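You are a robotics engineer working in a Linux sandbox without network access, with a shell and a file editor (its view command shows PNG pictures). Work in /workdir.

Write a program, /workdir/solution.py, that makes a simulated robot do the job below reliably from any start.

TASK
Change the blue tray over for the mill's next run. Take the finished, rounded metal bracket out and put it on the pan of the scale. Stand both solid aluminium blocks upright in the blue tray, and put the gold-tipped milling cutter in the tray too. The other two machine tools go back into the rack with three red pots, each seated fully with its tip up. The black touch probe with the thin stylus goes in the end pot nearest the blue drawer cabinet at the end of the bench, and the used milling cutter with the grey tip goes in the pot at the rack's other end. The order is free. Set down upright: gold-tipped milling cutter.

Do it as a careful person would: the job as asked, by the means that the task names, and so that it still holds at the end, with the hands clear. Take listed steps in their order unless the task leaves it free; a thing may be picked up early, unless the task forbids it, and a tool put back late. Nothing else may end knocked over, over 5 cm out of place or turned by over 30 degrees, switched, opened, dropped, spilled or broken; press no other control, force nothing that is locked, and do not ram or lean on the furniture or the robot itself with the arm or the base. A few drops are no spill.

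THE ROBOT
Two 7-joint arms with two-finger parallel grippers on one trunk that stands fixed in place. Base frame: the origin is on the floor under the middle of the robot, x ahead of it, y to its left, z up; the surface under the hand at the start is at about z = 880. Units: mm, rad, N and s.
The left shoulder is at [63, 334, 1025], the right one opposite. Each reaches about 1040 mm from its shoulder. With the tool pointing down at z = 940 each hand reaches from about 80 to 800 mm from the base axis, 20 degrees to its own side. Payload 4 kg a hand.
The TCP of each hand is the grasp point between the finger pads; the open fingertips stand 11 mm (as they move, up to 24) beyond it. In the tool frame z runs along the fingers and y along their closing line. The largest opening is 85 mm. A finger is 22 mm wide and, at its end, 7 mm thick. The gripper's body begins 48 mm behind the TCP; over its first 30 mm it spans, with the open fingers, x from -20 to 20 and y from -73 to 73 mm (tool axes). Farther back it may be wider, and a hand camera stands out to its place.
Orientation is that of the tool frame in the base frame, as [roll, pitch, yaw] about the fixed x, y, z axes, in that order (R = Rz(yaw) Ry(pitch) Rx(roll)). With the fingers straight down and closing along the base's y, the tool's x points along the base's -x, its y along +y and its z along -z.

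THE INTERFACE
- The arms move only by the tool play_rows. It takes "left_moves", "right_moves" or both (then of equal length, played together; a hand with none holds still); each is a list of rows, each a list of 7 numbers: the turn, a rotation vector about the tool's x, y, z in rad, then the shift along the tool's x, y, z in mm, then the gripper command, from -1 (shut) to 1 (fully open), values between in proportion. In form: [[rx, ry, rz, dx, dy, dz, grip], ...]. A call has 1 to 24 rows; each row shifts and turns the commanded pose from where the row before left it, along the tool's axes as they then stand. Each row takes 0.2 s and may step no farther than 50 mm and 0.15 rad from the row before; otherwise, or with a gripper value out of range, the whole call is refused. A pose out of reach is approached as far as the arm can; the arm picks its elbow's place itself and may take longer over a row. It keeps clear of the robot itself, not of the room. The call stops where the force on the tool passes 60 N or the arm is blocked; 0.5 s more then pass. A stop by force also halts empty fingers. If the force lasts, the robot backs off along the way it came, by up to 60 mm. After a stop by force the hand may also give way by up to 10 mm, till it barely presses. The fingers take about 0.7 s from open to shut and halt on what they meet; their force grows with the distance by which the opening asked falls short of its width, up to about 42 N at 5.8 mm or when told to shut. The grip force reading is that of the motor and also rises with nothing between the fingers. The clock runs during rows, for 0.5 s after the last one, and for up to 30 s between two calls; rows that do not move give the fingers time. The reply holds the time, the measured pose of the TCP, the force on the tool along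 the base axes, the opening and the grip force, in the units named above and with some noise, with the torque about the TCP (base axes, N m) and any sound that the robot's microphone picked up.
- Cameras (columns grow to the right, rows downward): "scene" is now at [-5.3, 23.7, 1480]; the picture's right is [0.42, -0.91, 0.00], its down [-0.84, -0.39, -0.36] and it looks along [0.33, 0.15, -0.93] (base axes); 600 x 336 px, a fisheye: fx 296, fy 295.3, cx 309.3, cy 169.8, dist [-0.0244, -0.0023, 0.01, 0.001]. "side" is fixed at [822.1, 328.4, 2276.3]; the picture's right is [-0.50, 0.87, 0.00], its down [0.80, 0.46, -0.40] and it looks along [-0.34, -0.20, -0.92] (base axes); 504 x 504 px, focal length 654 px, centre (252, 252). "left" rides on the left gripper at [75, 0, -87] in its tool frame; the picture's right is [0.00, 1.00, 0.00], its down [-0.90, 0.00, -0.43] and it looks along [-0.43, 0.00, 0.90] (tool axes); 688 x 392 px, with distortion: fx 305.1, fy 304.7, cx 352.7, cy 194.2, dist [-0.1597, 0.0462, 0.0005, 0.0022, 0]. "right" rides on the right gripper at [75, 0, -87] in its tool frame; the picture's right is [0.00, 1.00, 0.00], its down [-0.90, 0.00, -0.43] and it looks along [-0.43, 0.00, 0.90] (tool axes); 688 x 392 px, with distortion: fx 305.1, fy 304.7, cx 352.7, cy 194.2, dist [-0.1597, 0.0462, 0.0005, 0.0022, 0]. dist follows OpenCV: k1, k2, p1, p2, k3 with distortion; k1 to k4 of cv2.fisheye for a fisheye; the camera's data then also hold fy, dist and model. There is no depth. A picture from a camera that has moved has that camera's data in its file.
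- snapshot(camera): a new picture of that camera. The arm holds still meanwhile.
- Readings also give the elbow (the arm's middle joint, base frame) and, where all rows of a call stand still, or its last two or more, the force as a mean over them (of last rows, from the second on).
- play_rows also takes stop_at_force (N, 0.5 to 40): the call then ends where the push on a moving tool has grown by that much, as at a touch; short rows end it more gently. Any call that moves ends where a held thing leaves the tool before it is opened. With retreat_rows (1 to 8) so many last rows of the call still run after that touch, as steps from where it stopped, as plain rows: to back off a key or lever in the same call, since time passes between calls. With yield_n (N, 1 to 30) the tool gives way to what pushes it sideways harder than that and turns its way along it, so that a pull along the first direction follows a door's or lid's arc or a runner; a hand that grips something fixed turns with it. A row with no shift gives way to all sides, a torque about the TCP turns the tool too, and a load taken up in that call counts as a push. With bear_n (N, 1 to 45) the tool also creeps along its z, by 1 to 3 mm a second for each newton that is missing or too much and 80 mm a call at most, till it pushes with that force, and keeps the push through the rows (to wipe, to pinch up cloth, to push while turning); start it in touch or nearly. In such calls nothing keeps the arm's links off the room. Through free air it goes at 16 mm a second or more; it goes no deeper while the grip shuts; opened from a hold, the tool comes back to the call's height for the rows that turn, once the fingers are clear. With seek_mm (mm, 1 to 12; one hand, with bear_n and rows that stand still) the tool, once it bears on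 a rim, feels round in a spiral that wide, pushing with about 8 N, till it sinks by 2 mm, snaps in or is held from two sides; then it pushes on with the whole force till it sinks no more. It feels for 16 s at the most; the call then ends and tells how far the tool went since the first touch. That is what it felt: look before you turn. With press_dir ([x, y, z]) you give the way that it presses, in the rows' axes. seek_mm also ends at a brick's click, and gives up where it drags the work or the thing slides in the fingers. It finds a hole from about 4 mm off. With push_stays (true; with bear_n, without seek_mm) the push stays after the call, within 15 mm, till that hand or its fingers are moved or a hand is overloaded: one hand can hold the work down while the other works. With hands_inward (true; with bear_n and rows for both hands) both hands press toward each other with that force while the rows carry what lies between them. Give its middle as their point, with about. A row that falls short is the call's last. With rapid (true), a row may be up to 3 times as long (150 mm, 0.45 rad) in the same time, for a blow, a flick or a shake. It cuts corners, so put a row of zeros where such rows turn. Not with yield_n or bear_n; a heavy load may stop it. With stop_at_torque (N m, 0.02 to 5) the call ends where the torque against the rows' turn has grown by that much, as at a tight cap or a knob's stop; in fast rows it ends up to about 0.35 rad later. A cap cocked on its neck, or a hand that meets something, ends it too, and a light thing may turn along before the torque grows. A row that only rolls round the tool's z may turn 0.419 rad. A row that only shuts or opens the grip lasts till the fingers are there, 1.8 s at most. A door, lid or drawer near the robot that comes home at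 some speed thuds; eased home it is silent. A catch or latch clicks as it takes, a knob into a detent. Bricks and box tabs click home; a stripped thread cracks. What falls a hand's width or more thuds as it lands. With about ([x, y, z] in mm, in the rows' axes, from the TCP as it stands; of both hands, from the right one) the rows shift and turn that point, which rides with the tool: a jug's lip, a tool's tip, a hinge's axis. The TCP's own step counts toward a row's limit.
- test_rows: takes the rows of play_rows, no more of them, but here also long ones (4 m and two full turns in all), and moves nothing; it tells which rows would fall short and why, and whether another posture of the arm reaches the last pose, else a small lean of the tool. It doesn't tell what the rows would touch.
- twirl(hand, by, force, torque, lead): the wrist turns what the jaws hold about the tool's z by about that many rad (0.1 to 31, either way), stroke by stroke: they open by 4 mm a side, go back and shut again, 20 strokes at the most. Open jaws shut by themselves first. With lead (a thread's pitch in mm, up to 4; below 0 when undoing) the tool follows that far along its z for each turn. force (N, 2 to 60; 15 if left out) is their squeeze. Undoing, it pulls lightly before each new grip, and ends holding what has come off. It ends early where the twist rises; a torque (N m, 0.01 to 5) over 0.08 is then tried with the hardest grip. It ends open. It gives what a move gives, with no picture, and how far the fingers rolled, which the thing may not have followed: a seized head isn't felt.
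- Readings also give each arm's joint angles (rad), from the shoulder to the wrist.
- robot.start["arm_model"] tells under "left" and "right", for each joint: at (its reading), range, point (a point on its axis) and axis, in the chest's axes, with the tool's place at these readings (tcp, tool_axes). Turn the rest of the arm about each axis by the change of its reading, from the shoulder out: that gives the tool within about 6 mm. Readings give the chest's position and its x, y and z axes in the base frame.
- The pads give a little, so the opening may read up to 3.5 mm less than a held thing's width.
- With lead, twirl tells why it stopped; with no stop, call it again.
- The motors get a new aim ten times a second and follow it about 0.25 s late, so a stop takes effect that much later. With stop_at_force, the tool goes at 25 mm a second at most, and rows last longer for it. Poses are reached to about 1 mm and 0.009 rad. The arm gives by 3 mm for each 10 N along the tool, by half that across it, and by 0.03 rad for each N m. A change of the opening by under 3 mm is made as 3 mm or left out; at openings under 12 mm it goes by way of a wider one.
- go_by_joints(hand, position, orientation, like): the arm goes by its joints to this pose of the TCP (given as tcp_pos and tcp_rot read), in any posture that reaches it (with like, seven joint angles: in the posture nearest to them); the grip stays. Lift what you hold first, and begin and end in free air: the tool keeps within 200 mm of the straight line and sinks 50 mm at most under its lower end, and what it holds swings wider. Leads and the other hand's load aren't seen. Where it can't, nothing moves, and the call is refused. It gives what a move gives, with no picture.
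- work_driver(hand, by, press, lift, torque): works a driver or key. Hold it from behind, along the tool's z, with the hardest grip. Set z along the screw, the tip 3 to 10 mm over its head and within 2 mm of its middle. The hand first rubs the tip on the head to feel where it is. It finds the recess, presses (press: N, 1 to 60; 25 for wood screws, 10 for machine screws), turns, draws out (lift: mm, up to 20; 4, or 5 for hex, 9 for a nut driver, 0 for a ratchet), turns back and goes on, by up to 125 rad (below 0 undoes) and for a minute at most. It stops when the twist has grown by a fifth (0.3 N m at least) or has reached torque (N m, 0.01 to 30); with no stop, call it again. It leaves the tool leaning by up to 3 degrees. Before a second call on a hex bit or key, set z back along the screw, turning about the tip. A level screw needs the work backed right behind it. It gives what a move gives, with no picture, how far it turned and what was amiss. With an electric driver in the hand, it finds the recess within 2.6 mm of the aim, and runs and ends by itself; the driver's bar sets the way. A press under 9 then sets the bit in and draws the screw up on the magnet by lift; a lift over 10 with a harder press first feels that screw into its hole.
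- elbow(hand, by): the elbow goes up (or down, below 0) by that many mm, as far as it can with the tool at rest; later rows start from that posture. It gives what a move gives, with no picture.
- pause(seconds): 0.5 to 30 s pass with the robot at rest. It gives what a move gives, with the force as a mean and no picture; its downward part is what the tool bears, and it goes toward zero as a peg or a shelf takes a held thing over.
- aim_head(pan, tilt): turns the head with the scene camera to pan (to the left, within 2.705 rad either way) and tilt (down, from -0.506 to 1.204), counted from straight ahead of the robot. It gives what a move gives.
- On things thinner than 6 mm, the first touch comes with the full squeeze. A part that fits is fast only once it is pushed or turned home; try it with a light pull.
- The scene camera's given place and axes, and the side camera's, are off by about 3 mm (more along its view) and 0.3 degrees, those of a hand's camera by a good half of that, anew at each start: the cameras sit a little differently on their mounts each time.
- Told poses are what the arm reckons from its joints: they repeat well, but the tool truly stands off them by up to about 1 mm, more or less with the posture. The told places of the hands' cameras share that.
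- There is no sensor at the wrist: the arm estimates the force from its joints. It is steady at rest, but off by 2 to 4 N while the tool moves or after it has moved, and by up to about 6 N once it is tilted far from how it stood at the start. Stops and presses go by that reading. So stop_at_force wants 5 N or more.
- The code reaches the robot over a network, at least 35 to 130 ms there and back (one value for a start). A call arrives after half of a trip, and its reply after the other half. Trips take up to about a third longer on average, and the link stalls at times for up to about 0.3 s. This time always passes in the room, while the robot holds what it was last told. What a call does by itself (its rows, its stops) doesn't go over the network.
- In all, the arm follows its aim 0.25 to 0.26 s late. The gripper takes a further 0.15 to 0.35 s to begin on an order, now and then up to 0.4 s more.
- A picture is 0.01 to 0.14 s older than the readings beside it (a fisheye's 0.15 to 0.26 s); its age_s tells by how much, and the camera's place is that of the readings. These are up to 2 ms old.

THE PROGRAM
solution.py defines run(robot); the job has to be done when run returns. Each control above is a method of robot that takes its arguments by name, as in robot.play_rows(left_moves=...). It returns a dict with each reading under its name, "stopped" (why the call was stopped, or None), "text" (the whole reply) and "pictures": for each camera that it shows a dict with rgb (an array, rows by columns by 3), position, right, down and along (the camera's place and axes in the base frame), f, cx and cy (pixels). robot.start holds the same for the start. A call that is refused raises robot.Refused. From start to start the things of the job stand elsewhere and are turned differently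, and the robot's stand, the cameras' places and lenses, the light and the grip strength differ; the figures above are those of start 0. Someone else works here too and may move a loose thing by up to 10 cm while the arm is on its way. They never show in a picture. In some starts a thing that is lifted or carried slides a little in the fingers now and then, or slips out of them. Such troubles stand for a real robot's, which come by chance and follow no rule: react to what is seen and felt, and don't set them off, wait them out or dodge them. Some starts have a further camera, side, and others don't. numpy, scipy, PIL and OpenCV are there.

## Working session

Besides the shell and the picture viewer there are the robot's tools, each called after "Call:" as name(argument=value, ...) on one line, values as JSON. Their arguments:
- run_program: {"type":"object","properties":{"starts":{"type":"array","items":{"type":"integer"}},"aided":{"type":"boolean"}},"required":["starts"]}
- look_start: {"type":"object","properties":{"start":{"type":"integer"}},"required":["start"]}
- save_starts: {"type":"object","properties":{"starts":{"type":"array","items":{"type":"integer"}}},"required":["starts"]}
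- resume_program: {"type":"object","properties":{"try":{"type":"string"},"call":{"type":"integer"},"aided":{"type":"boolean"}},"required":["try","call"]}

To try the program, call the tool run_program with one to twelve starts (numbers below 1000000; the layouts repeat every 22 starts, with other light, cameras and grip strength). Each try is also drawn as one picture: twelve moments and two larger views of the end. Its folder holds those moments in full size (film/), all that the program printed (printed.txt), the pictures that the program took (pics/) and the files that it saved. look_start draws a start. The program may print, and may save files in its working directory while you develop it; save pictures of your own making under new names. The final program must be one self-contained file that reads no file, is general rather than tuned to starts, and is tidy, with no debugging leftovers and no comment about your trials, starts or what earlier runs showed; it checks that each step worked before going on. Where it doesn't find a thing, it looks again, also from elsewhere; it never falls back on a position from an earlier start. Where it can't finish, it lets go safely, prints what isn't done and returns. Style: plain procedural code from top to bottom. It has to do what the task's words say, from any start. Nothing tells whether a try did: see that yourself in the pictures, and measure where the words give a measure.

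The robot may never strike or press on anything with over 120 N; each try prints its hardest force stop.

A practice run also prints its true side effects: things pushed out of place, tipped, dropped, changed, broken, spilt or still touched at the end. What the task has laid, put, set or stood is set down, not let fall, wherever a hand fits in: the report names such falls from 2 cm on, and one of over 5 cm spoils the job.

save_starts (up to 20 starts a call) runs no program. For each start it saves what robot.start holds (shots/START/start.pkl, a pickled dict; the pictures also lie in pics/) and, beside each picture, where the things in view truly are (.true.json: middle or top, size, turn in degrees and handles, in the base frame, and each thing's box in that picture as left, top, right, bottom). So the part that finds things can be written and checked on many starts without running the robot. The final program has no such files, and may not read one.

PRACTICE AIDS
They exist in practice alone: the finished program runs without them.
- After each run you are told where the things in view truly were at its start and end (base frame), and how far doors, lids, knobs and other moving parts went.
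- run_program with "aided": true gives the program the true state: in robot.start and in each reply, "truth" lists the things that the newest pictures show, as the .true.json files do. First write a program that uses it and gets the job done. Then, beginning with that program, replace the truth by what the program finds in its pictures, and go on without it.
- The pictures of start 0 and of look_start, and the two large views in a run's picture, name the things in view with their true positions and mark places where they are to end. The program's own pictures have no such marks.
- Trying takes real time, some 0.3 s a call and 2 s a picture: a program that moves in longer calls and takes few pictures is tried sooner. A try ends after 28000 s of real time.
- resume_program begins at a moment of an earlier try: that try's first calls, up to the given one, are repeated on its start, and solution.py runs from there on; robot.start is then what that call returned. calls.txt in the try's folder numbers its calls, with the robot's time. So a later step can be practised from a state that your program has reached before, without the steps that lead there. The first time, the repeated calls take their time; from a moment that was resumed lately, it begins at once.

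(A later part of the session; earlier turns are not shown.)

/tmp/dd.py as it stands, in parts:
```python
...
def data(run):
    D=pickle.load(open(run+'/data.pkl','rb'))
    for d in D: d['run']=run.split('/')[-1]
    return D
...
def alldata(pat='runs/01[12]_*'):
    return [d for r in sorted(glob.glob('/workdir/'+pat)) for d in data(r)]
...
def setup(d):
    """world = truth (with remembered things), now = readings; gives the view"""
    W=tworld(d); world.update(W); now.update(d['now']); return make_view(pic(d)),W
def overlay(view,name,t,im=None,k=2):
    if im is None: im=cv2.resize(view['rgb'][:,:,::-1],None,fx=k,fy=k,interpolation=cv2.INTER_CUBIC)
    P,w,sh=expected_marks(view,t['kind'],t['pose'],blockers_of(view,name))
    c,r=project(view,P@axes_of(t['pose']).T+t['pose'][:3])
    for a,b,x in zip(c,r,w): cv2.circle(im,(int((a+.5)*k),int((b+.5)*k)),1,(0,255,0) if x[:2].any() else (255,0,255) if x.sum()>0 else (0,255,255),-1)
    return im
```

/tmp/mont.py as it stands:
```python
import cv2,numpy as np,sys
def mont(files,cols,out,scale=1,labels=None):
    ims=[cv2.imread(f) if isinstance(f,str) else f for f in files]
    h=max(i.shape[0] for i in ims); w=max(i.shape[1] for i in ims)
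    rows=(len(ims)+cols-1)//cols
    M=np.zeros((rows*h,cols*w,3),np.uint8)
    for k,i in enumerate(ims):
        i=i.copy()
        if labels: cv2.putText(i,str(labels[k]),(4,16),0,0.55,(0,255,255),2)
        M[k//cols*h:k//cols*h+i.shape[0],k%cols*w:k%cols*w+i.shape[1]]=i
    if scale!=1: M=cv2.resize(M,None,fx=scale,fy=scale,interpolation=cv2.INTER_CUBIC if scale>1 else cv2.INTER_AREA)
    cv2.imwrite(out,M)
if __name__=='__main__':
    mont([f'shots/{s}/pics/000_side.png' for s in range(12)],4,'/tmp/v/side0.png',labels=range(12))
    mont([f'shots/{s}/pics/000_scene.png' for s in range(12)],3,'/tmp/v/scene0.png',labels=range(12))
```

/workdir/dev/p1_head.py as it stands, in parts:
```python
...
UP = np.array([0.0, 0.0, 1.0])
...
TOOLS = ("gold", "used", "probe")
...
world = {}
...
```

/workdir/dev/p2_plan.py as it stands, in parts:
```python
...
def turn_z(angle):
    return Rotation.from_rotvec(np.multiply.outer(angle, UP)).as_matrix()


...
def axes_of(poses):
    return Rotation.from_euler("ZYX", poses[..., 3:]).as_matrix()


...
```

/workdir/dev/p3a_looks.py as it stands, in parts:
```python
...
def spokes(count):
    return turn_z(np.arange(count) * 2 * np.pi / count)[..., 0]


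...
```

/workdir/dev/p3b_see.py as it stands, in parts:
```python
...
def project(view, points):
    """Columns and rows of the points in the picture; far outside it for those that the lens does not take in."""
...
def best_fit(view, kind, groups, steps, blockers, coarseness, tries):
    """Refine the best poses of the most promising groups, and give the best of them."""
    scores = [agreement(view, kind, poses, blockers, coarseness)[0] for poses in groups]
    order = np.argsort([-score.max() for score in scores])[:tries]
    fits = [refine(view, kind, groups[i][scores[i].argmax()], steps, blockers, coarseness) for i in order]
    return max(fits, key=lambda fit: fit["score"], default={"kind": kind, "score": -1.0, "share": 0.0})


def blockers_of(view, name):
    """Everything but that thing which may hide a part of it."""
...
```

```bash
cd /workdir/dev; cat p5_job.py; cat /tmp/dd.py /tmp/h1.py /tmp/stats.py
```

```text
def margin_of_move(hand, place, tool, solids, **details):
    start, axes = pose_of(hand)
    turn = Rotation.from_matrix(tool @ axes.T).as_rotvec()
    return sweep(arms[hand], posture_of(hand)[None], start[None], axes[None], place - start, turn, 6, solids,
                 **details)[1][0]


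def move_load(robot, hand, name, foot, yaw, **how):
    """Bring the held thing upright to that place and turn, and keep its entry in the world up to date."""
    place, tool = pose_of(hand)
    offset, axes = (world[name]["pose"][:3] - place) @ tool, tool.T @ axes_of(world[name]["pose"])
    tool = turn_z(yaw) @ axes.T
    stopped = glide(robot, hand, foot - tool @ offset, tool, **how)
    place, tool = pose_of(hand)
    world[name] = make_thing(world[name]["kind"], *(place + tool @ offset),
                             *Rotation.from_matrix(tool @ axes).as_euler("ZYX"))
    st(hand, 'move')  # DEV
    return stopped


def holds(hand, name):
    return abs(now[hand + "_gripper_width"] - WIDTH[world[name]["kind"]]) < 6


# ---------------------------------------------------------------- the steps of a transfer

def shift_between(before, after):
    return np.linalg.norm(skin(before) - skin(after), axis=1).max()


def reach_for(robot, plan):
    """Bring the open fingers round the thing, looking before and after the last stretch."""
    name, hand, planned = plan["name"], plan["hand"], world[plan["name"]]
    if not go_by_joints(robot, hand, plan["start"], obstacles(hand)):
        return False
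    for _ in range(3):
        if not look_closely(robot, hand, name) or shift_between(planned, world[name]) > 25:
            return False
        aimed = world[name]
        place, tool = (part[plan["grip"]] for part in grips_on(aimed)[:2])
        if glide(robot, hand, place - STANDOFF * tool[:, 2], tool):
            return False
        if margin_of_move(hand, place, tool, obstacles(hand, name), target=solids_of([aimed])) < 0:
            return False
        touched = glide(robot, hand, place, tool, step=5, stop_at_force=10) or glide(robot, hand, place, tool)
        st(hand, 'down')  # DEV
        if not touched and look_closely(robot, hand, name, reach=0) and shift_between(aimed, world[name]) < 5:
            return True
        glide(robot, hand, place - STANDOFF * tool[:, 2], tool, step=15)
    return False


def plan_carry(hand, name, goals):
    place, tool = pose_of(hand)
    carry = goals and best_carry(arms[hand], posture_of(hand)[None], place[None], tool[None], np.zeros(1),
                                 world[name], goals, obstacles(hand, name), least=0)
    return carry["route"] if carry else None


def carry(robot, hand, name, route):
    """Lift the thing and take it along the route till it hangs over the goal."""
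    yaw = world[name]["yaw"]
    if move_load(robot, hand, name, np.r_[world[name]["xy"], route[4]], yaw, step=15) or not holds(hand, name):
        return False
    for xy, turn in ((route[:2], route[6] / 2), (route[2:4], route[6])):
        if move_load(robot, hand, name, np.r_[xy, route[4]], yaw + turn) or not holds(hand, name):
            return False
    return True


def lower_by_touch(robot, hand, name, foot, yaw):
    """Lower the thing till something bears it. Gives how far its foot then is above the goal."""
    for _ in range(3):
        before = world[name]["z"]
        move_load(robot, hand, name, foot - 25 * UP, yaw, step=2.5, stop_at_force=7)
        if world[name]["z"] < foot[2] + 3 or before - world[name]["z"] < 2 or not holds(hand, name):
            break
    return world[name]["z"] - foot[2]


def feel_for_pot(robot, hand, name):
    """Let the tool, which bears on the rim of its pot, find the hole."""
    place, tool = pose_of(hand)
    command(robot.play_rows, **{hand + "_moves": [[0, 0, 0, 0, 0, 0, grip_order[hand]]] * 3},
            bear_n=10, seek_mm=6, press_dir=(-UP @ tool).tolist())
    st(hand, 'seek')  # DEV
    pose = world[name]["pose"]
    world[name] = make_thing(world[name]["kind"], *(pose[:3] + pose_of(hand)[0] - place), *pose[3:])


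def set_down(robot, hand, name, foot):
    """Stand the thing, which hangs over its goal, there. Where it meets something too soon it is lifted again."""
    yaw, hanging, into_pot = world[name]["yaw"], world[name]["z"], foot[2] == POT_FLOOR
    near = np.r_[foot[:2], min(hanging, (POT_RIM if into_pot else foot[2]) + 20)]
    for attempt in range(3):
        if name in TOOLS:
            look_at_load(robot, hand, name)
        for _ in range(2):
            move_load(robot, hand, name, near, yaw, step=15)
        if not holds(hand, name):
            return False
        short = lower_by_touch(robot, hand, name, foot, yaw)
        if short > 20 and into_pot and attempt and holds(hand, name):
            feel_for_pot(robot, hand, name)
            short = lower_by_touch(robot, hand, name, np.r_[world[name]["xy"], foot[2]], yaw)
        if short < (10 if into_pot else 40) or not holds(hand, name):
            return holds(hand, name)
        move_load(robot, hand, name, np.r_[world[name]["xy"], hanging], yaw, step=10)
    return False


def deliver(robot, hand, name, route):
    """Carry the thing along the route and stand it at the end, following the tray if that has been moved."""
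    for _ in range(3):
        if route is None or not carry(robot, hand, name, route):
            return False
        foot = route[[2, 3, 5]]
        if foot[2] == TRAY_FLOOR:
            before = world["tray"]
            relocate(look(robot, "scene"), "tray")
            if world["tray"] is not before:
                log('   !! tray moved')  # DEV
                route = plan_carry(hand, name, home_goals(name))
                continue
        return set_down(robot, hand, name, foot)
    return False


def let_go(robot, hand, name):
    """Open the fingers and draw the hand back along them."""
    set_opening(robot, hand, WIDTH[world[name]["kind"]] + RELEASE)
    st(hand, 'open')  # DEV
    place, tool = pose_of(hand)
    glide(robot, hand, place - STANDOFF * tool[:, 2], step=20)
    set_opening(robot, hand, 85)


def transfer(robot, plan):
    """Move one thing as planned. What cannot be delivered is stood on the open bench."""
    name, hand, route = plan["name"], plan["hand"], plan["route"]
    host = HOMES[kind_of(name)][0]
    before = world[host]
    if route[5] == POT_FLOOR:
        if not (go_by_joints(robot, hand, plan["end"], obstacles(hand)) and look_closely(robot, hand, host)):
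            return
    if not reach_for(robot, plan):
        return
    if route[5] != BENCH:
        route[2:4] = spot_on(world[host], *local_to(before, route[2:4]))
    set_opening(robot, hand, 0)
    st(hand, 'shut')  # DEV
    if name in TOOLS:
        across = pose_of(hand)[1][:, 1]
        world[name] = make_thing(name, *world[name]["pose"][:3], np.arctan2(across[0], -across[1]))
    goal = {"xy": route[2:4], "z": route[5], "yaw": world[name]["yaw"] + route[6], "period": 2 * np.pi, "cost": 0}
    start, route = world[name], plan_carry(hand, name, [goal])
    if route is not None and holds(hand, name) and not deliver(robot, hand, name, route) and holds(hand, name):
        back = dict(goal, xy=start["xy"], z=start["z"], yaw=start["yaw"], cost=30)
        if not deliver(robot, hand, name, plan_carry(hand, name, bench_goals(name) + [back])):
            lower_by_touch(robot, hand, name, np.r_[world[name]["xy"], BENCH], world[name]["yaw"])
    let_go(robot, hand, name)
    world[name] = stood(world[name])
    look_closely(robot, hand, name)


def run(robot):
    now.update(robot.start)
    arms.update({hand: make_arm(robot.start, hand) for hand in HANDS})
    find_scale(robot)
    park(robot)
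    find_cabinet(robot)
    command(robot.aim_head, pan=0.1, tilt=0.9)
    park(robot)
    discover(look(robot, "scene"), "scale")
    for _ in range(MOST_TRANSFERS):
        survey(robot)
        left = [name for name in ORDER if not is_home(name) and name in world]
        plan = choose_transfer([name for name in left if name != "gold" or not {"bracket", *BLOCKS} & set(left)])
        if not plan:
            break
        log('==', plan['name'], plan['hand'], 'lean', GRIPS[world[plan['name']]['kind']][plan['grip'] // (12 if plan['name'] in TOOLS else 2)][0], plan['route'], 'merit %.0f' % plan['merit'])  # DEV
        transfer(robot, plan)
    left = [name for name in ORDER if not is_home(name)]
    print("Not done: " + ", ".join(left) if left else "The tray is changed over.")
import pickle,sys,cv2,numpy as np,glob
sys.path.insert(0,'/tmp'); sys.path.insert(0,'/workdir/dev')
from mont import mont
def data(run):
    D=pickle.load(open(run+'/data.pkl','rb'))
    for d in D: d['run']=run.split('/')[-1]
    return D
def rgb(d): return cv2.imdecode(d['pic']['png'],1)
def bgr(d): return rgb(d)[:,:,::-1].copy()
exec(''.join(open(f'/workdir/dev/{f}.py').read() for f in('p1_head','p0_dev','p2_plan','p2b_choose','p3a_looks','p3b_see','p4_move','p3c_find')))
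def pic(d):
    c=dict(d['pic']); c['rgb']=rgb(d)
    for k in('position','right','down','along'): c[k]=np.array(c[k],float)
    return c
def tworld(d):
    world.clear(); world.update(d['world']); return true_world(d['truth'])
def alldata(pat='runs/01[12]_*'):
    return [d for r in sorted(glob.glob('/workdir/'+pat)) for d in data(r)]
_st=pickle.load(open('/workdir/shots/0/start.pkl','rb'))
for h in HANDS: arms[h]=make_arm(_st,h)
def setup(d):
    """world = truth (with remembered things), now = readings; gives the view"""
    W=tworld(d); world.update(W); now.update(d['now']); return make_view(pic(d)),W
def overlay(view,name,t,im=None,k=2):
    if im is None: im=cv2.resize(view['rgb'][:,:,::-1],None,fx=k,fy=k,interpolation=cv2.INTER_CUBIC)
    P,w,sh=expected_marks(view,t['kind'],t['pose'],blockers_of(view,name))
    c,r=project(view,P@axes_of(t['pose']).T+t['pose'][:3])
    for a,b,x in zip(c,r,w): cv2.circle(im,(int((a+.5)*k),int((b+.5)*k)),1,(0,255,0) if x[:2].any() else (255,0,255) if x.sum()>0 else (0,255,255),-1)
    return im
import sys; sys.path.insert(0,'/tmp')
from dd import *
import time
def fit_load(view,name):
    thing=world[name]; kind=thing['kind']
    ahead,aside=turn_z(thing['yaw']).T[:2]
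    steps=np.array([[*3*ahead,0,0,0],[*1.5*aside,0,0,0],[*3*UP,0,0,0],[*-3*ahead,0,0.03,0]])[:4 if kind in TOOLS else 3]
    grid=np.array(list(product(range(-2,3),(-1,0,1),range(-8,2),*([range(-3,4)] if kind in TOOLS else []))))
    poses=thing['pose']+grid@steps
    groups=[poses[grid[:,2]//2==k] for k in np.unique(grid[:,2]//2)]
    return best_fit(view,kind,groups,steps,blockers_of(view,name),3,3)
R={}
prev={}
for d in alldata():
    if not d['tag'].startswith('load'): continue
    n=d['tag'][5:]; view,W=setup(d)
    if n not in W: continue
    world[n]=b=d['world'][n]; t0=time.time(); f=fit_load(view,n); T=W[n]
    A=turn_z(b['yaw']); e=(f['pose'][:3]-T['pose'][:3])@A
    # truth xy is the middle of the box, so compare there
    mid=f['pose'][:3]+axes_of(f['pose'])@[0,0,70 if n in TOOLS else 48]
    em=((mid-T['pose'][:3])@A)[:2]
    R.setdefault(b['kind'],[]).append([f['score'],f['share'],*em,e[2],abs(f['pose'][4])-T['pose'][4],time.time()-t0])
    if n in TOOLS and (T['pose'][4]>.02 or abs(f['pose'][4])>.02): print(d['run'][4:],n,'score %.2f'%f['score'],'err',em,'z %.1f'%e[2],'slide %.1f'%(T['z']-b['z']),'tilt %.3f true %.3f'%(f['pose'][4],T['pose'][4]))
for k in R:
    v=np.array(R[k]); print(k,len(v),'min',v.min(0),'\n   mean',v.mean(0),'sd',v.std(0).round(3),'max',v.max(0))
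import sys,glob,re,numpy as np
np.set_printoptions(precision=2,suppress=True,linewidth=200)
R={}
for f in sorted(g for p in sys.argv[1:] for g in glob.glob(f'/workdir/runs/{p}/log.txt')):
    cam=None; tag=''; k=0
    for l in open(f):
        m=re.search(r' pic (\d+) (\w+) (.*)',l)
        if m: cam='head' if m[2]=='scene' else 'hand'; k=m[1]; continue
        m=re.search(r' (near|discover|load|also) ([a-z ]+) score (\S+) share (\S+) \[(.*?)\]( err \[(.*?)\])?',l)
        if m:
            e=np.array(m[7].split(),float) if m[7] else np.zeros(3)
            R.setdefault((cam,m[2].split()[-1],m[1]=='load'),[]).append((float(m[3]),float(m[4]),np.hypot(*e[:2]),f.split('start')[1][:-8]+'#'+k))
for key in sorted(R):
    v=np.array([r[:3] for r in R[key]]); low=sorted(R[key])[:4]
    print(key,len(v),'score',np.percentile(v[:,0],[5,50]),'err',np.percentile(v[:,2],[50,100]),[(r[0],r[3]) for r in low])
```

```bash
mkdir -p /tmp/v; cd /tmp; cat > /tmp/l1.py <<'E'
import sys; sys.path.insert(0,'/tmp')
from dd import *
D=data('/workdir/runs/013_start134')
ims=[]
for i in (24,25):
    d=D[i]; view,W=setup(d); n='used'; b=d['world'][n]; world[n]=b
    print(d['tag'], b['pose'], W[n]['pose'])
    im=cv2.resize(view['rgb'][:,:,::-1],None,fx=3,fy=3,interpolation=cv2.INTER_CUBIC)
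    ims.append(im[300:1176,650:1450].copy())
    im=overlay(view,n,b,k=3); ims.append(im[300:1176,650:1450])
cv2.imwrite('/tmp/v/a.png',np.hstack(ims[:2]))
E
python3 /tmp/l1.py; grep -n "used" /workdir/runs/013_start134/log.txt | head -30
```

```text
look_at_load used [ 340.96  -79.96 1015.3    -1.04   -0.01    0.  ] [ 339.    -75.   1009.      0.      0.05    0.  ]
look_at_load used [ 340.44  -80.81 1014.61   -1.05   -0.      0.  ] [ 346.    -86.   1010.      0.      0.17    0.  ]
16:50      discover used score 0.58 share 1.00 [ 748.7  -123.08  880.      0.      0.      0.  ] err [3.7  9.92 0.  ]
56:168      near used score 0.58 share 1.00 [ 748.7  -123.44  880.      0.      0.      0.  ] err [3.7  9.56 0.  ]
89:226      near used score 0.58 share 1.00 [ 748.52 -123.26  880.      0.      0.      0.  ] err [3.52 9.74 0.  ]
120:286      near used score 0.58 share 1.00 [ 748.7  -123.26  880.      0.      0.      0.  ] err [3.7  9.74 0.  ]
122:286 == used right lean 0.62 [ 546.26  -97.3   343.81  -71.52 1016.    893.     -1.05    4.97] merit 19
126:313   pic 22 right look_closely used
127:313      near used score 0.61 share 1.00 [ 744.84 -132.91  880.      0.      0.      0.  ] err [-0.16  0.09  0.  ]
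128:313      far used score 0.61 share 1.00 [ 744.84 -132.91  880.      0.      0.      0.  ] err [-0.16  0.09  0.  ]
130:321   pic 23 right look_closely used
131:321      near used score 0.65 share 1.00 [ 745.05 -133.5   880.      0.      0.      0.  ] err [ 0.05 -0.5   0.  ]
136:332   pic 24 right look_at_load used
137:332      load used score 0.55 share 0.85 [ 328.82  -62.87 1009.84   -1.04    0.12    0.  ] err [-10.18  12.13   0.84]
143:342   pic 25 right look_at_load used
144:342      load used score 0.50 share 0.83 [ 348.93  -92.46 1021.06   -1.05   -0.12    0.  ] err [ 2.93 -6.46 11.06]
153:364   pic 26 right look_closely used
154:364      near used score 0.63 share 1.00 [341.06 -81.55 893.    -1.04   0.     0.  ] err [0.06 0.45 0.  ]
155:364      far used score 0.63 share 1.00 [341.06 -81.55 893.    -1.04   0.     0.  ] err [0.06 0.45 0.  ]
164:377      near used score 0.61 share 1.00 [346.1  -74.41 893.    -1.04   0.     0.  ] err [5.1  7.59 0.  ]
198:446      near used score 0.61 share 1.00 [346.28 -74.29 893.    -1.04   0.     0.  ] err [5.28 7.71 0.  ]
231:517      near used score 0.62 share 1.00 [346.28 -74.29 893.    -1.04   0.     0.  ] err [5.28 7.71 0.  ]
```

View /tmp/v/a.png

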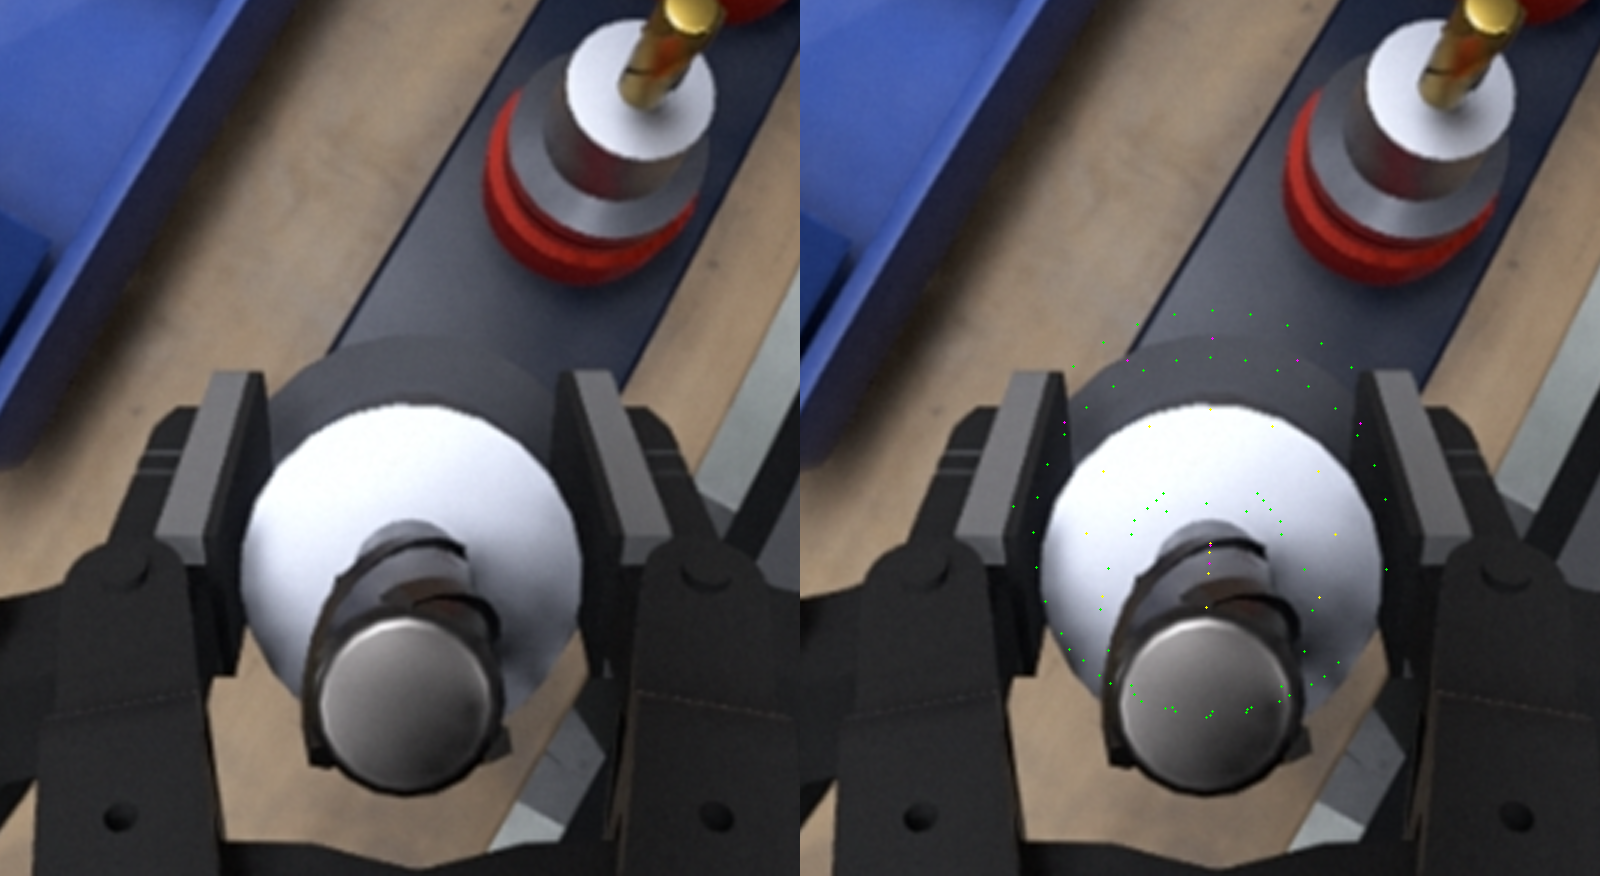

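```bash
cd /tmp; cat > /tmp/l1.py <<'E'
import sys; sys.path.insert(0,'/tmp')
from dd import *
D=data('/workdir/runs/013_start134')
ims=[]
d=D[24]; view,W=setup(d); n='used'; b=d['world'][n]; world[n]=b
ahead,aside,_=turn_z(b['yaw']).T
bl=blockers_of(view,n)
steps = np.array([[*3 * ahead, 0, 0, 0], [*1.5 * aside, 0, 0, 0], [*3 * UP, 0, 0, 0], [*-3 * ahead, 0, 0.03, 0]])
for t in np.arange(-4,5):
    groups=[b['pose']+np.array(list(product(np.arange(-4,3,.5),(-1,0,1),(z,z+1),(t,))))@steps for z in range(-8,3,2)]
    f=best_fit(view,n,groups,steps[:3],bl,3,3)
    print(t*.03,'%.3f'%f['score'],np.linalg.lstsq(steps.T,f['pose']-b['pose'],rcond=None)[0]*[3,1.5,3,.03])
    if t in(-2,4): ims.append(overlay(view,n,f,k=3)[500:1176,850:1300])
cv2.imwrite('/tmp/v/a.png',np.hstack(ims[:2]))
E
python3 /tmp/l1.py
```

```text
-0.12 0.463 [ -5.37  -0.43 -10.95  -0.12]
-0.09 0.489 [ -5.1   -0.85 -13.35  -0.09]
-0.06 0.520 [ -5.1   -0.57 -11.94  -0.06]
-0.03 0.562 [-4.5   0.14 -5.31 -0.03]
0.0 0.588 [-5.01  0.09 -4.89 -0.  ]
0.03 0.512 [-4.86 -0.85  0.87  0.03]
0.06 0.486 [-4.5  -1.76  7.08  0.06]
0.09 0.516 [-4.5  -1.36  5.88  0.09]
0.12 0.553 [-7.68 -2.69 -2.79  0.12]
```

```bash
cd /tmp; cat > /tmp/h2.py <<'E'
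import sys; sys.path.insert(0,'/tmp')
from dd import *
import time
def fit_load(view,name):
    ahead, aside, _ = turn_z(world[name]["yaw"]).T
    steps = np.c_[[2.5 * ahead, 1.5 * aside, 3 * UP], np.zeros((3, 3))]
    blockers, fits = blockers_of(view, name), []
    for tilt in np.arange(-5, 2) * 0.02:
        tilted = world[name]["pose"] + tilt * np.r_[-100 * ahead, 0, 1, 0]
        groups = [tilted + np.array(list(product(range(-4, 3), (-1, 0, 1), (z, z + 1)))) @ steps for z in range(-8, 3, 2)]
        fits.append(best_fit(view, name, groups, steps, blockers, 3, 3))
    return max(fits, key=lambda fit: fit["score"] - PEN * abs(fit["pose"][4]))
PEN=float(sys.argv[1])
R={}
for d in alldata('runs/01[1-9]_*'):
    if not (d['tag'].startswith('load') or d['tag'].startswith('look_at_load')) or not d['truth']: continue
    n=d['tag'].split(' ',1)[1]
    if n not in TOOLS: continue
    view,W=setup(d)
    if n not in W: continue
    world[n]=b=d['world'][n]; t0=time.time(); f=fit_load(view,n); T=W[n]
    A=turn_z(b['yaw']); e=(f['pose'][:3]-T['pose'][:3])@A
    mid=f['pose'][:3]+axes_of(f['pose'])@[0,0,70]
    em=((mid-T['pose'][:3])@A)[:2]
    R.setdefault(b['kind'],[]).append([f['score'],f['share'],*em,e[2],abs(f['pose'][4])-T['pose'][4],time.time()-t0])
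    if (T['pose'][4]>.02 or abs(f['pose'][4])>.02): print(d['run'][4:],n,'score %.2f'%f['score'],'err',em,'z %.1f'%e[2],'slide %.1f'%(T['z']-b['z']),'tilt %.3f true %.3f'%(f['pose'][4],T['pose'][4]))
for k in R:
    v=np.array(R[k]); print(k,len(v),'min',v.min(0),'\n   mean',v.mean(0),'sd',v.std(0).round(3),'max',v.max(0))
E
python3 /tmp/h2.py 0.1
```

```text
start1 used score 0.55 err [-1.04  0.78] z 2.4 slide -4.2 tilt 0.000 true 0.035
start1 gold score 0.62 err [-1.33  0.29] z 0.5 slide -1.1 tilt 0.024 true 0.000
start14 gold score 0.67 err [1.11 1.68] z 2.9 slide 0.5 tilt 0.022 true 0.000
start14 probe score 0.46 err [-0.66  0.75] z 4.9 slide -0.2 tilt -0.027 true 0.017
start4 used score 0.56 err [-0.65 -1.36] z 0.8 slide -0.1 tilt -0.078 true 0.000
start4 used score 0.56 err [-1.35  1.64] z -0.8 slide -0.9 tilt -0.080 true 0.000
start4 gold score 0.65 err [ 1.06 -0.01] z 0.3 slide 0.2 tilt 0.026 true 0.000
start110 used score 0.49 err [-0.63 -1.85] z -14.5 slide 0.1 tilt -0.060 true 0.000
start110 probe score 0.48 err [2.35 2.05] z -2.8 slide -0.3 tilt -0.020 true 0.000
start112 used score 0.58 err [-0.7   0.99] z 2.4 slide 0.3 tilt -0.038 true 0.000
start112 used score 0.54 err [-0.85  1.24] z 4.7 slide -7.3 tilt -0.018 true 0.035
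start112 gold score 0.58 err [-1.27  0.75] z 1.0 slide -0.5 tilt -0.056 true 0.000
start113 gold score 0.67 err [0.36 0.46] z -2.2 slide -0.5 tilt 0.021 true 0.000
start117 used score 0.53 err [ 0.95 -1.42] z -1.4 slide -4.6 tilt -0.005 true 0.035
start117 probe score 0.44 err [ 0.04 -1.39] z 0.3 slide -0.6 tilt 0.025 true 0.000
start118 used score 0.59 err [1.09 1.25] z 2.5 slide -8.2 tilt -0.060 true 0.070
start119 used score 0.58 err [-0.39 -0.53] z 3.2 slide 0.2 tilt -0.078 true 0.000
start120 used score 0.63 err [1.   0.29] z 4.9 slide -0.2 tilt -0.061 true 0.017
start120 probe score 0.44 err [2.5  0.18] z 4.8 slide -4.7 tilt -0.058 true 0.035
start120 gold score 0.58 err [-1.45  2.18] z 7.7 slide -6.9 tilt -0.044 true 0.052
start123 used score 0.54 err [-0.94 -0.24] z -0.0 slide -0.6 tilt 0.020 true 0.000
start123 probe score 0.45 err [6.54 2.9 ] z 1.7 slide -0.0 tilt -0.095 true 0.017
start131 used score 0.51 err [2.34 0.52] z -5.7 slide -13.2 tilt -0.012 true 0.035
start134 used score 0.59 err [ 0.68 -0.94] z 1.0 slide -6.3 tilt -0.027 true 0.052
start134 used score 0.59 err [-5.81  0.38] z -0.9 slide -4.6 tilt 0.018 true 0.175
start134 probe score 0.52 err [ 1.13 -2.74] z 2.1 slide -4.7 tilt -0.023 true 0.035
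start134 gold score 0.71 err [ 0.1 -1.8] z 0.0 slide -0.4 tilt 0.021 true 0.000
start146 gold score 0.68 err [2.03 1.64] z -1.2 slide 0.2 tilt 0.025 true 0.000
start146 probe score 0.54 err [ 0.45 -1.29] z -1.4 slide 0.4 tilt -0.023 true 0.000
start158 used score 0.65 err [ 1.31 -0.06] z 0.5 slide -7.7 tilt -0.020 true 0.035
start158 probe score 0.54 err [-0.14  0.45] z 2.3 slide -5.0 tilt -0.018 true 0.035
used 33 min [  0.44   0.83  -5.81  -2.47 -14.47  -0.16   0.72] 
   mean [ 0.57  0.87 -0.37  0.42  0.68  0.01  0.81] sd [0.05 0.02 1.62 1.19 3.54 0.04 0.05] max [0.65 0.91 3.59 3.24 5.14 0.08 0.92]
probe 33 min [ 0.42  0.8  -2.77 -2.74 -2.85 -0.02  0.68] 
   mean [0.49 0.84 0.47 0.14 1.28 0.   0.81] sd [0.04 0.02 1.68 1.3  2.15 0.02 0.06] max [0.57 0.89 6.54 2.9  5.09 0.08 0.96]
gold 33 min [ 0.5   0.82 -1.45 -1.95 -8.59 -0.02  0.73] 
   mean [ 0.62  0.88  0.26  0.41 -0.22  0.01  0.82] sd [0.06 0.03 1.03 1.13 2.63 0.01 0.06] max [0.72 0.94 2.47 2.18 7.68 0.06 0.92]
```

```bash
cd /tmp; cat > /tmp/l2.py <<'E'
import sys; sys.path.insert(0,'/tmp')
from dd import *
ims=[]
for d in alldata('runs/01[1-9]_*'):
    if not (d['tag'].startswith('load') or d['tag'].startswith('look_at_load')) or not d['truth']: continue
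    n=d['tag'].split(' ',1)[1]
    if n!=sys.argv[1]: continue
    view,W=setup(d)
    if n not in W or W[n]['pose'][4]>0.001: continue
    b=d['world'][n]
    im=cv2.resize(view['rgb'][:,:,::-1],None,fx=2,fy=2,interpolation=cv2.INTER_CUBIC)
    for r,z in ((20,95),(31.5,53),(6,142),(6,95)) if n!='probe' else ((20,95),(31.5,53),(16,120),(3,153)):
        P=(r*spokes(24)+[0,0,z])@axes_of(b['pose']).T+b['pose'][:3]
        for x,y in zip(*project(view,P)): cv2.circle(im,(int((x+.5)*2),int((y+.5)*2)),1,(0,255,0),-1)
    c,r=project(view,b['pose'][:3]+[0,0,95]); c=int(c*2); r=int(r*2)
    im=cv2.copyMakeBorder(im,200,200,200,200,0)[r+200-190:r+200+190,c+200-160:c+200+160].copy()
    cv2.putText(im,d['run'][9:],(5,20),0,.6,(0,255,255),2); ims.append(im)
ims=ims[:15]
while len(ims)%5: ims.append(ims[0]*0)
cv2.imwrite('/tmp/v/a.png',np.vstack([np.hstack(ims[i:i+5]) for i in range(0,len(ims),5)]))
E
python3 /tmp/l2.py used
```

```text
(no output)
```

View /tmp/v/a.png

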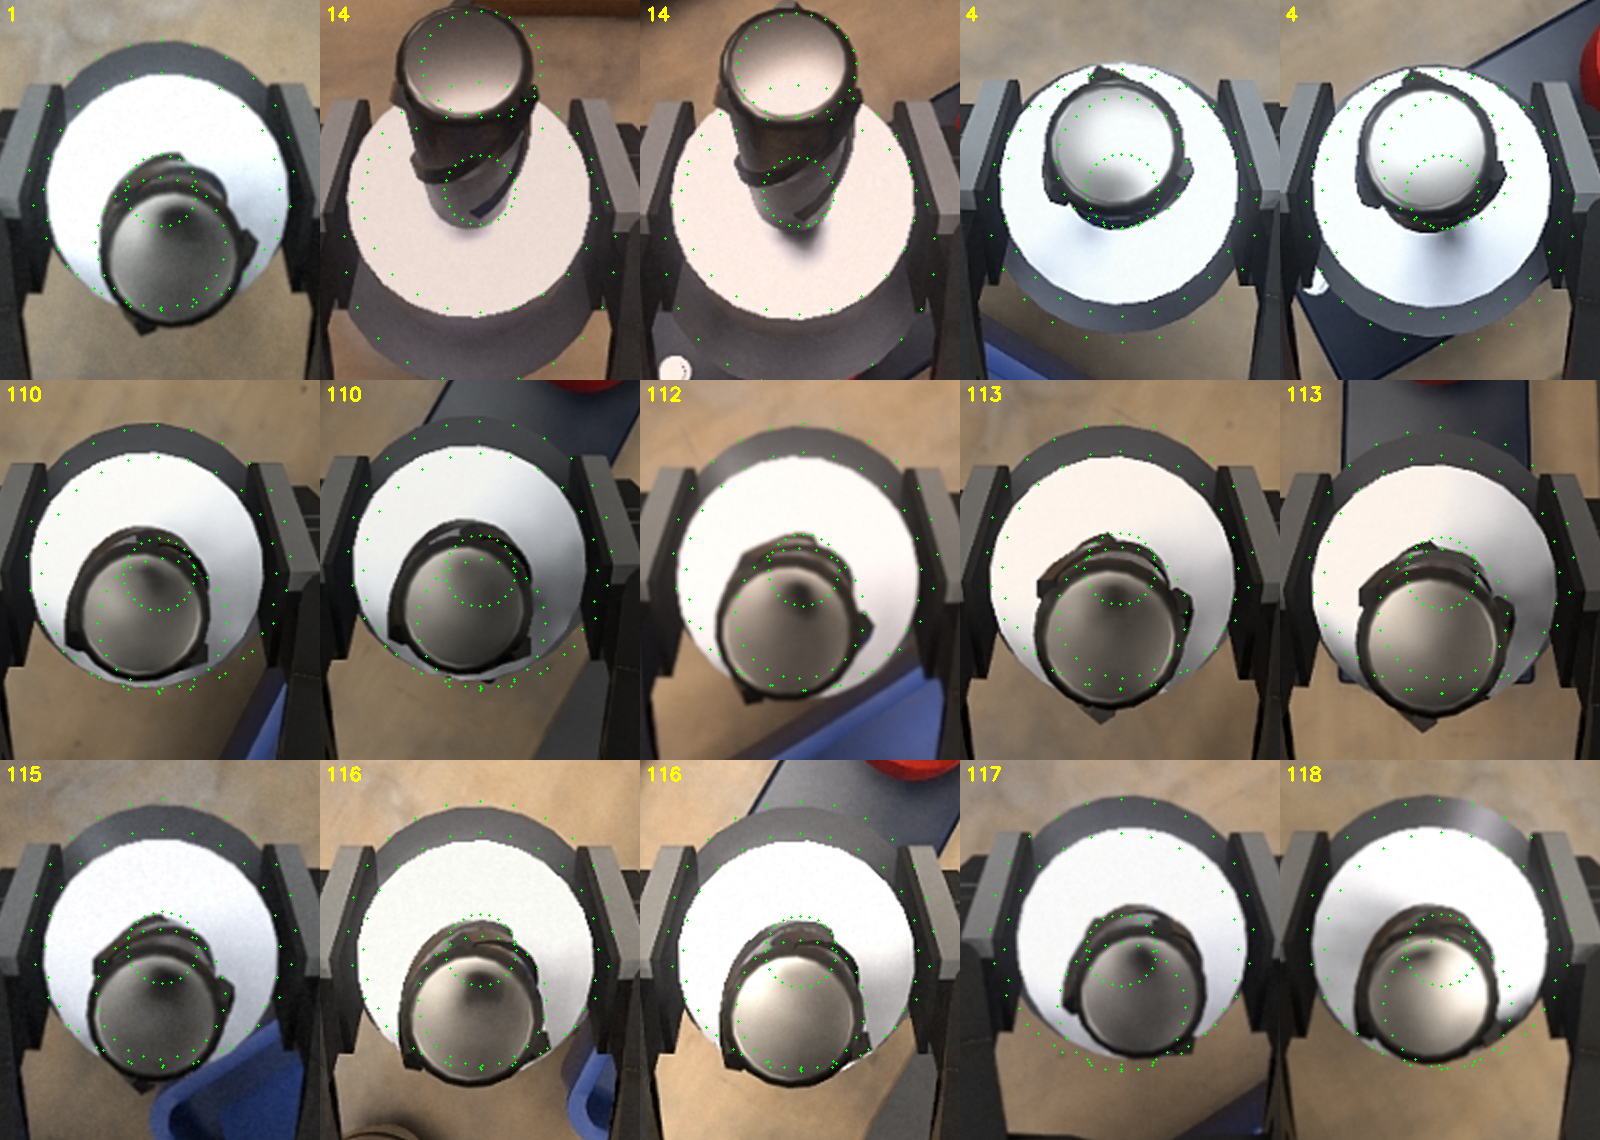

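```bash
cd /tmp; python3 /tmp/l2.py probe; cp /tmp/v/a.png /tmp/v/b.png; python3 /tmp/l2.py gold; python3 -c "
import cv2,numpy as np
a=cv2.imread('/tmp/v/a.png')[:760];b=cv2.imread('/tmp/v/b.png')[:760]
cv2.imwrite('/tmp/v/c.png',cv2.resize(np.vstack([a,b]),None,fx=.8,fy=.8,interpolation=cv2.INTER_AREA))"
```

```text
(no output)
```

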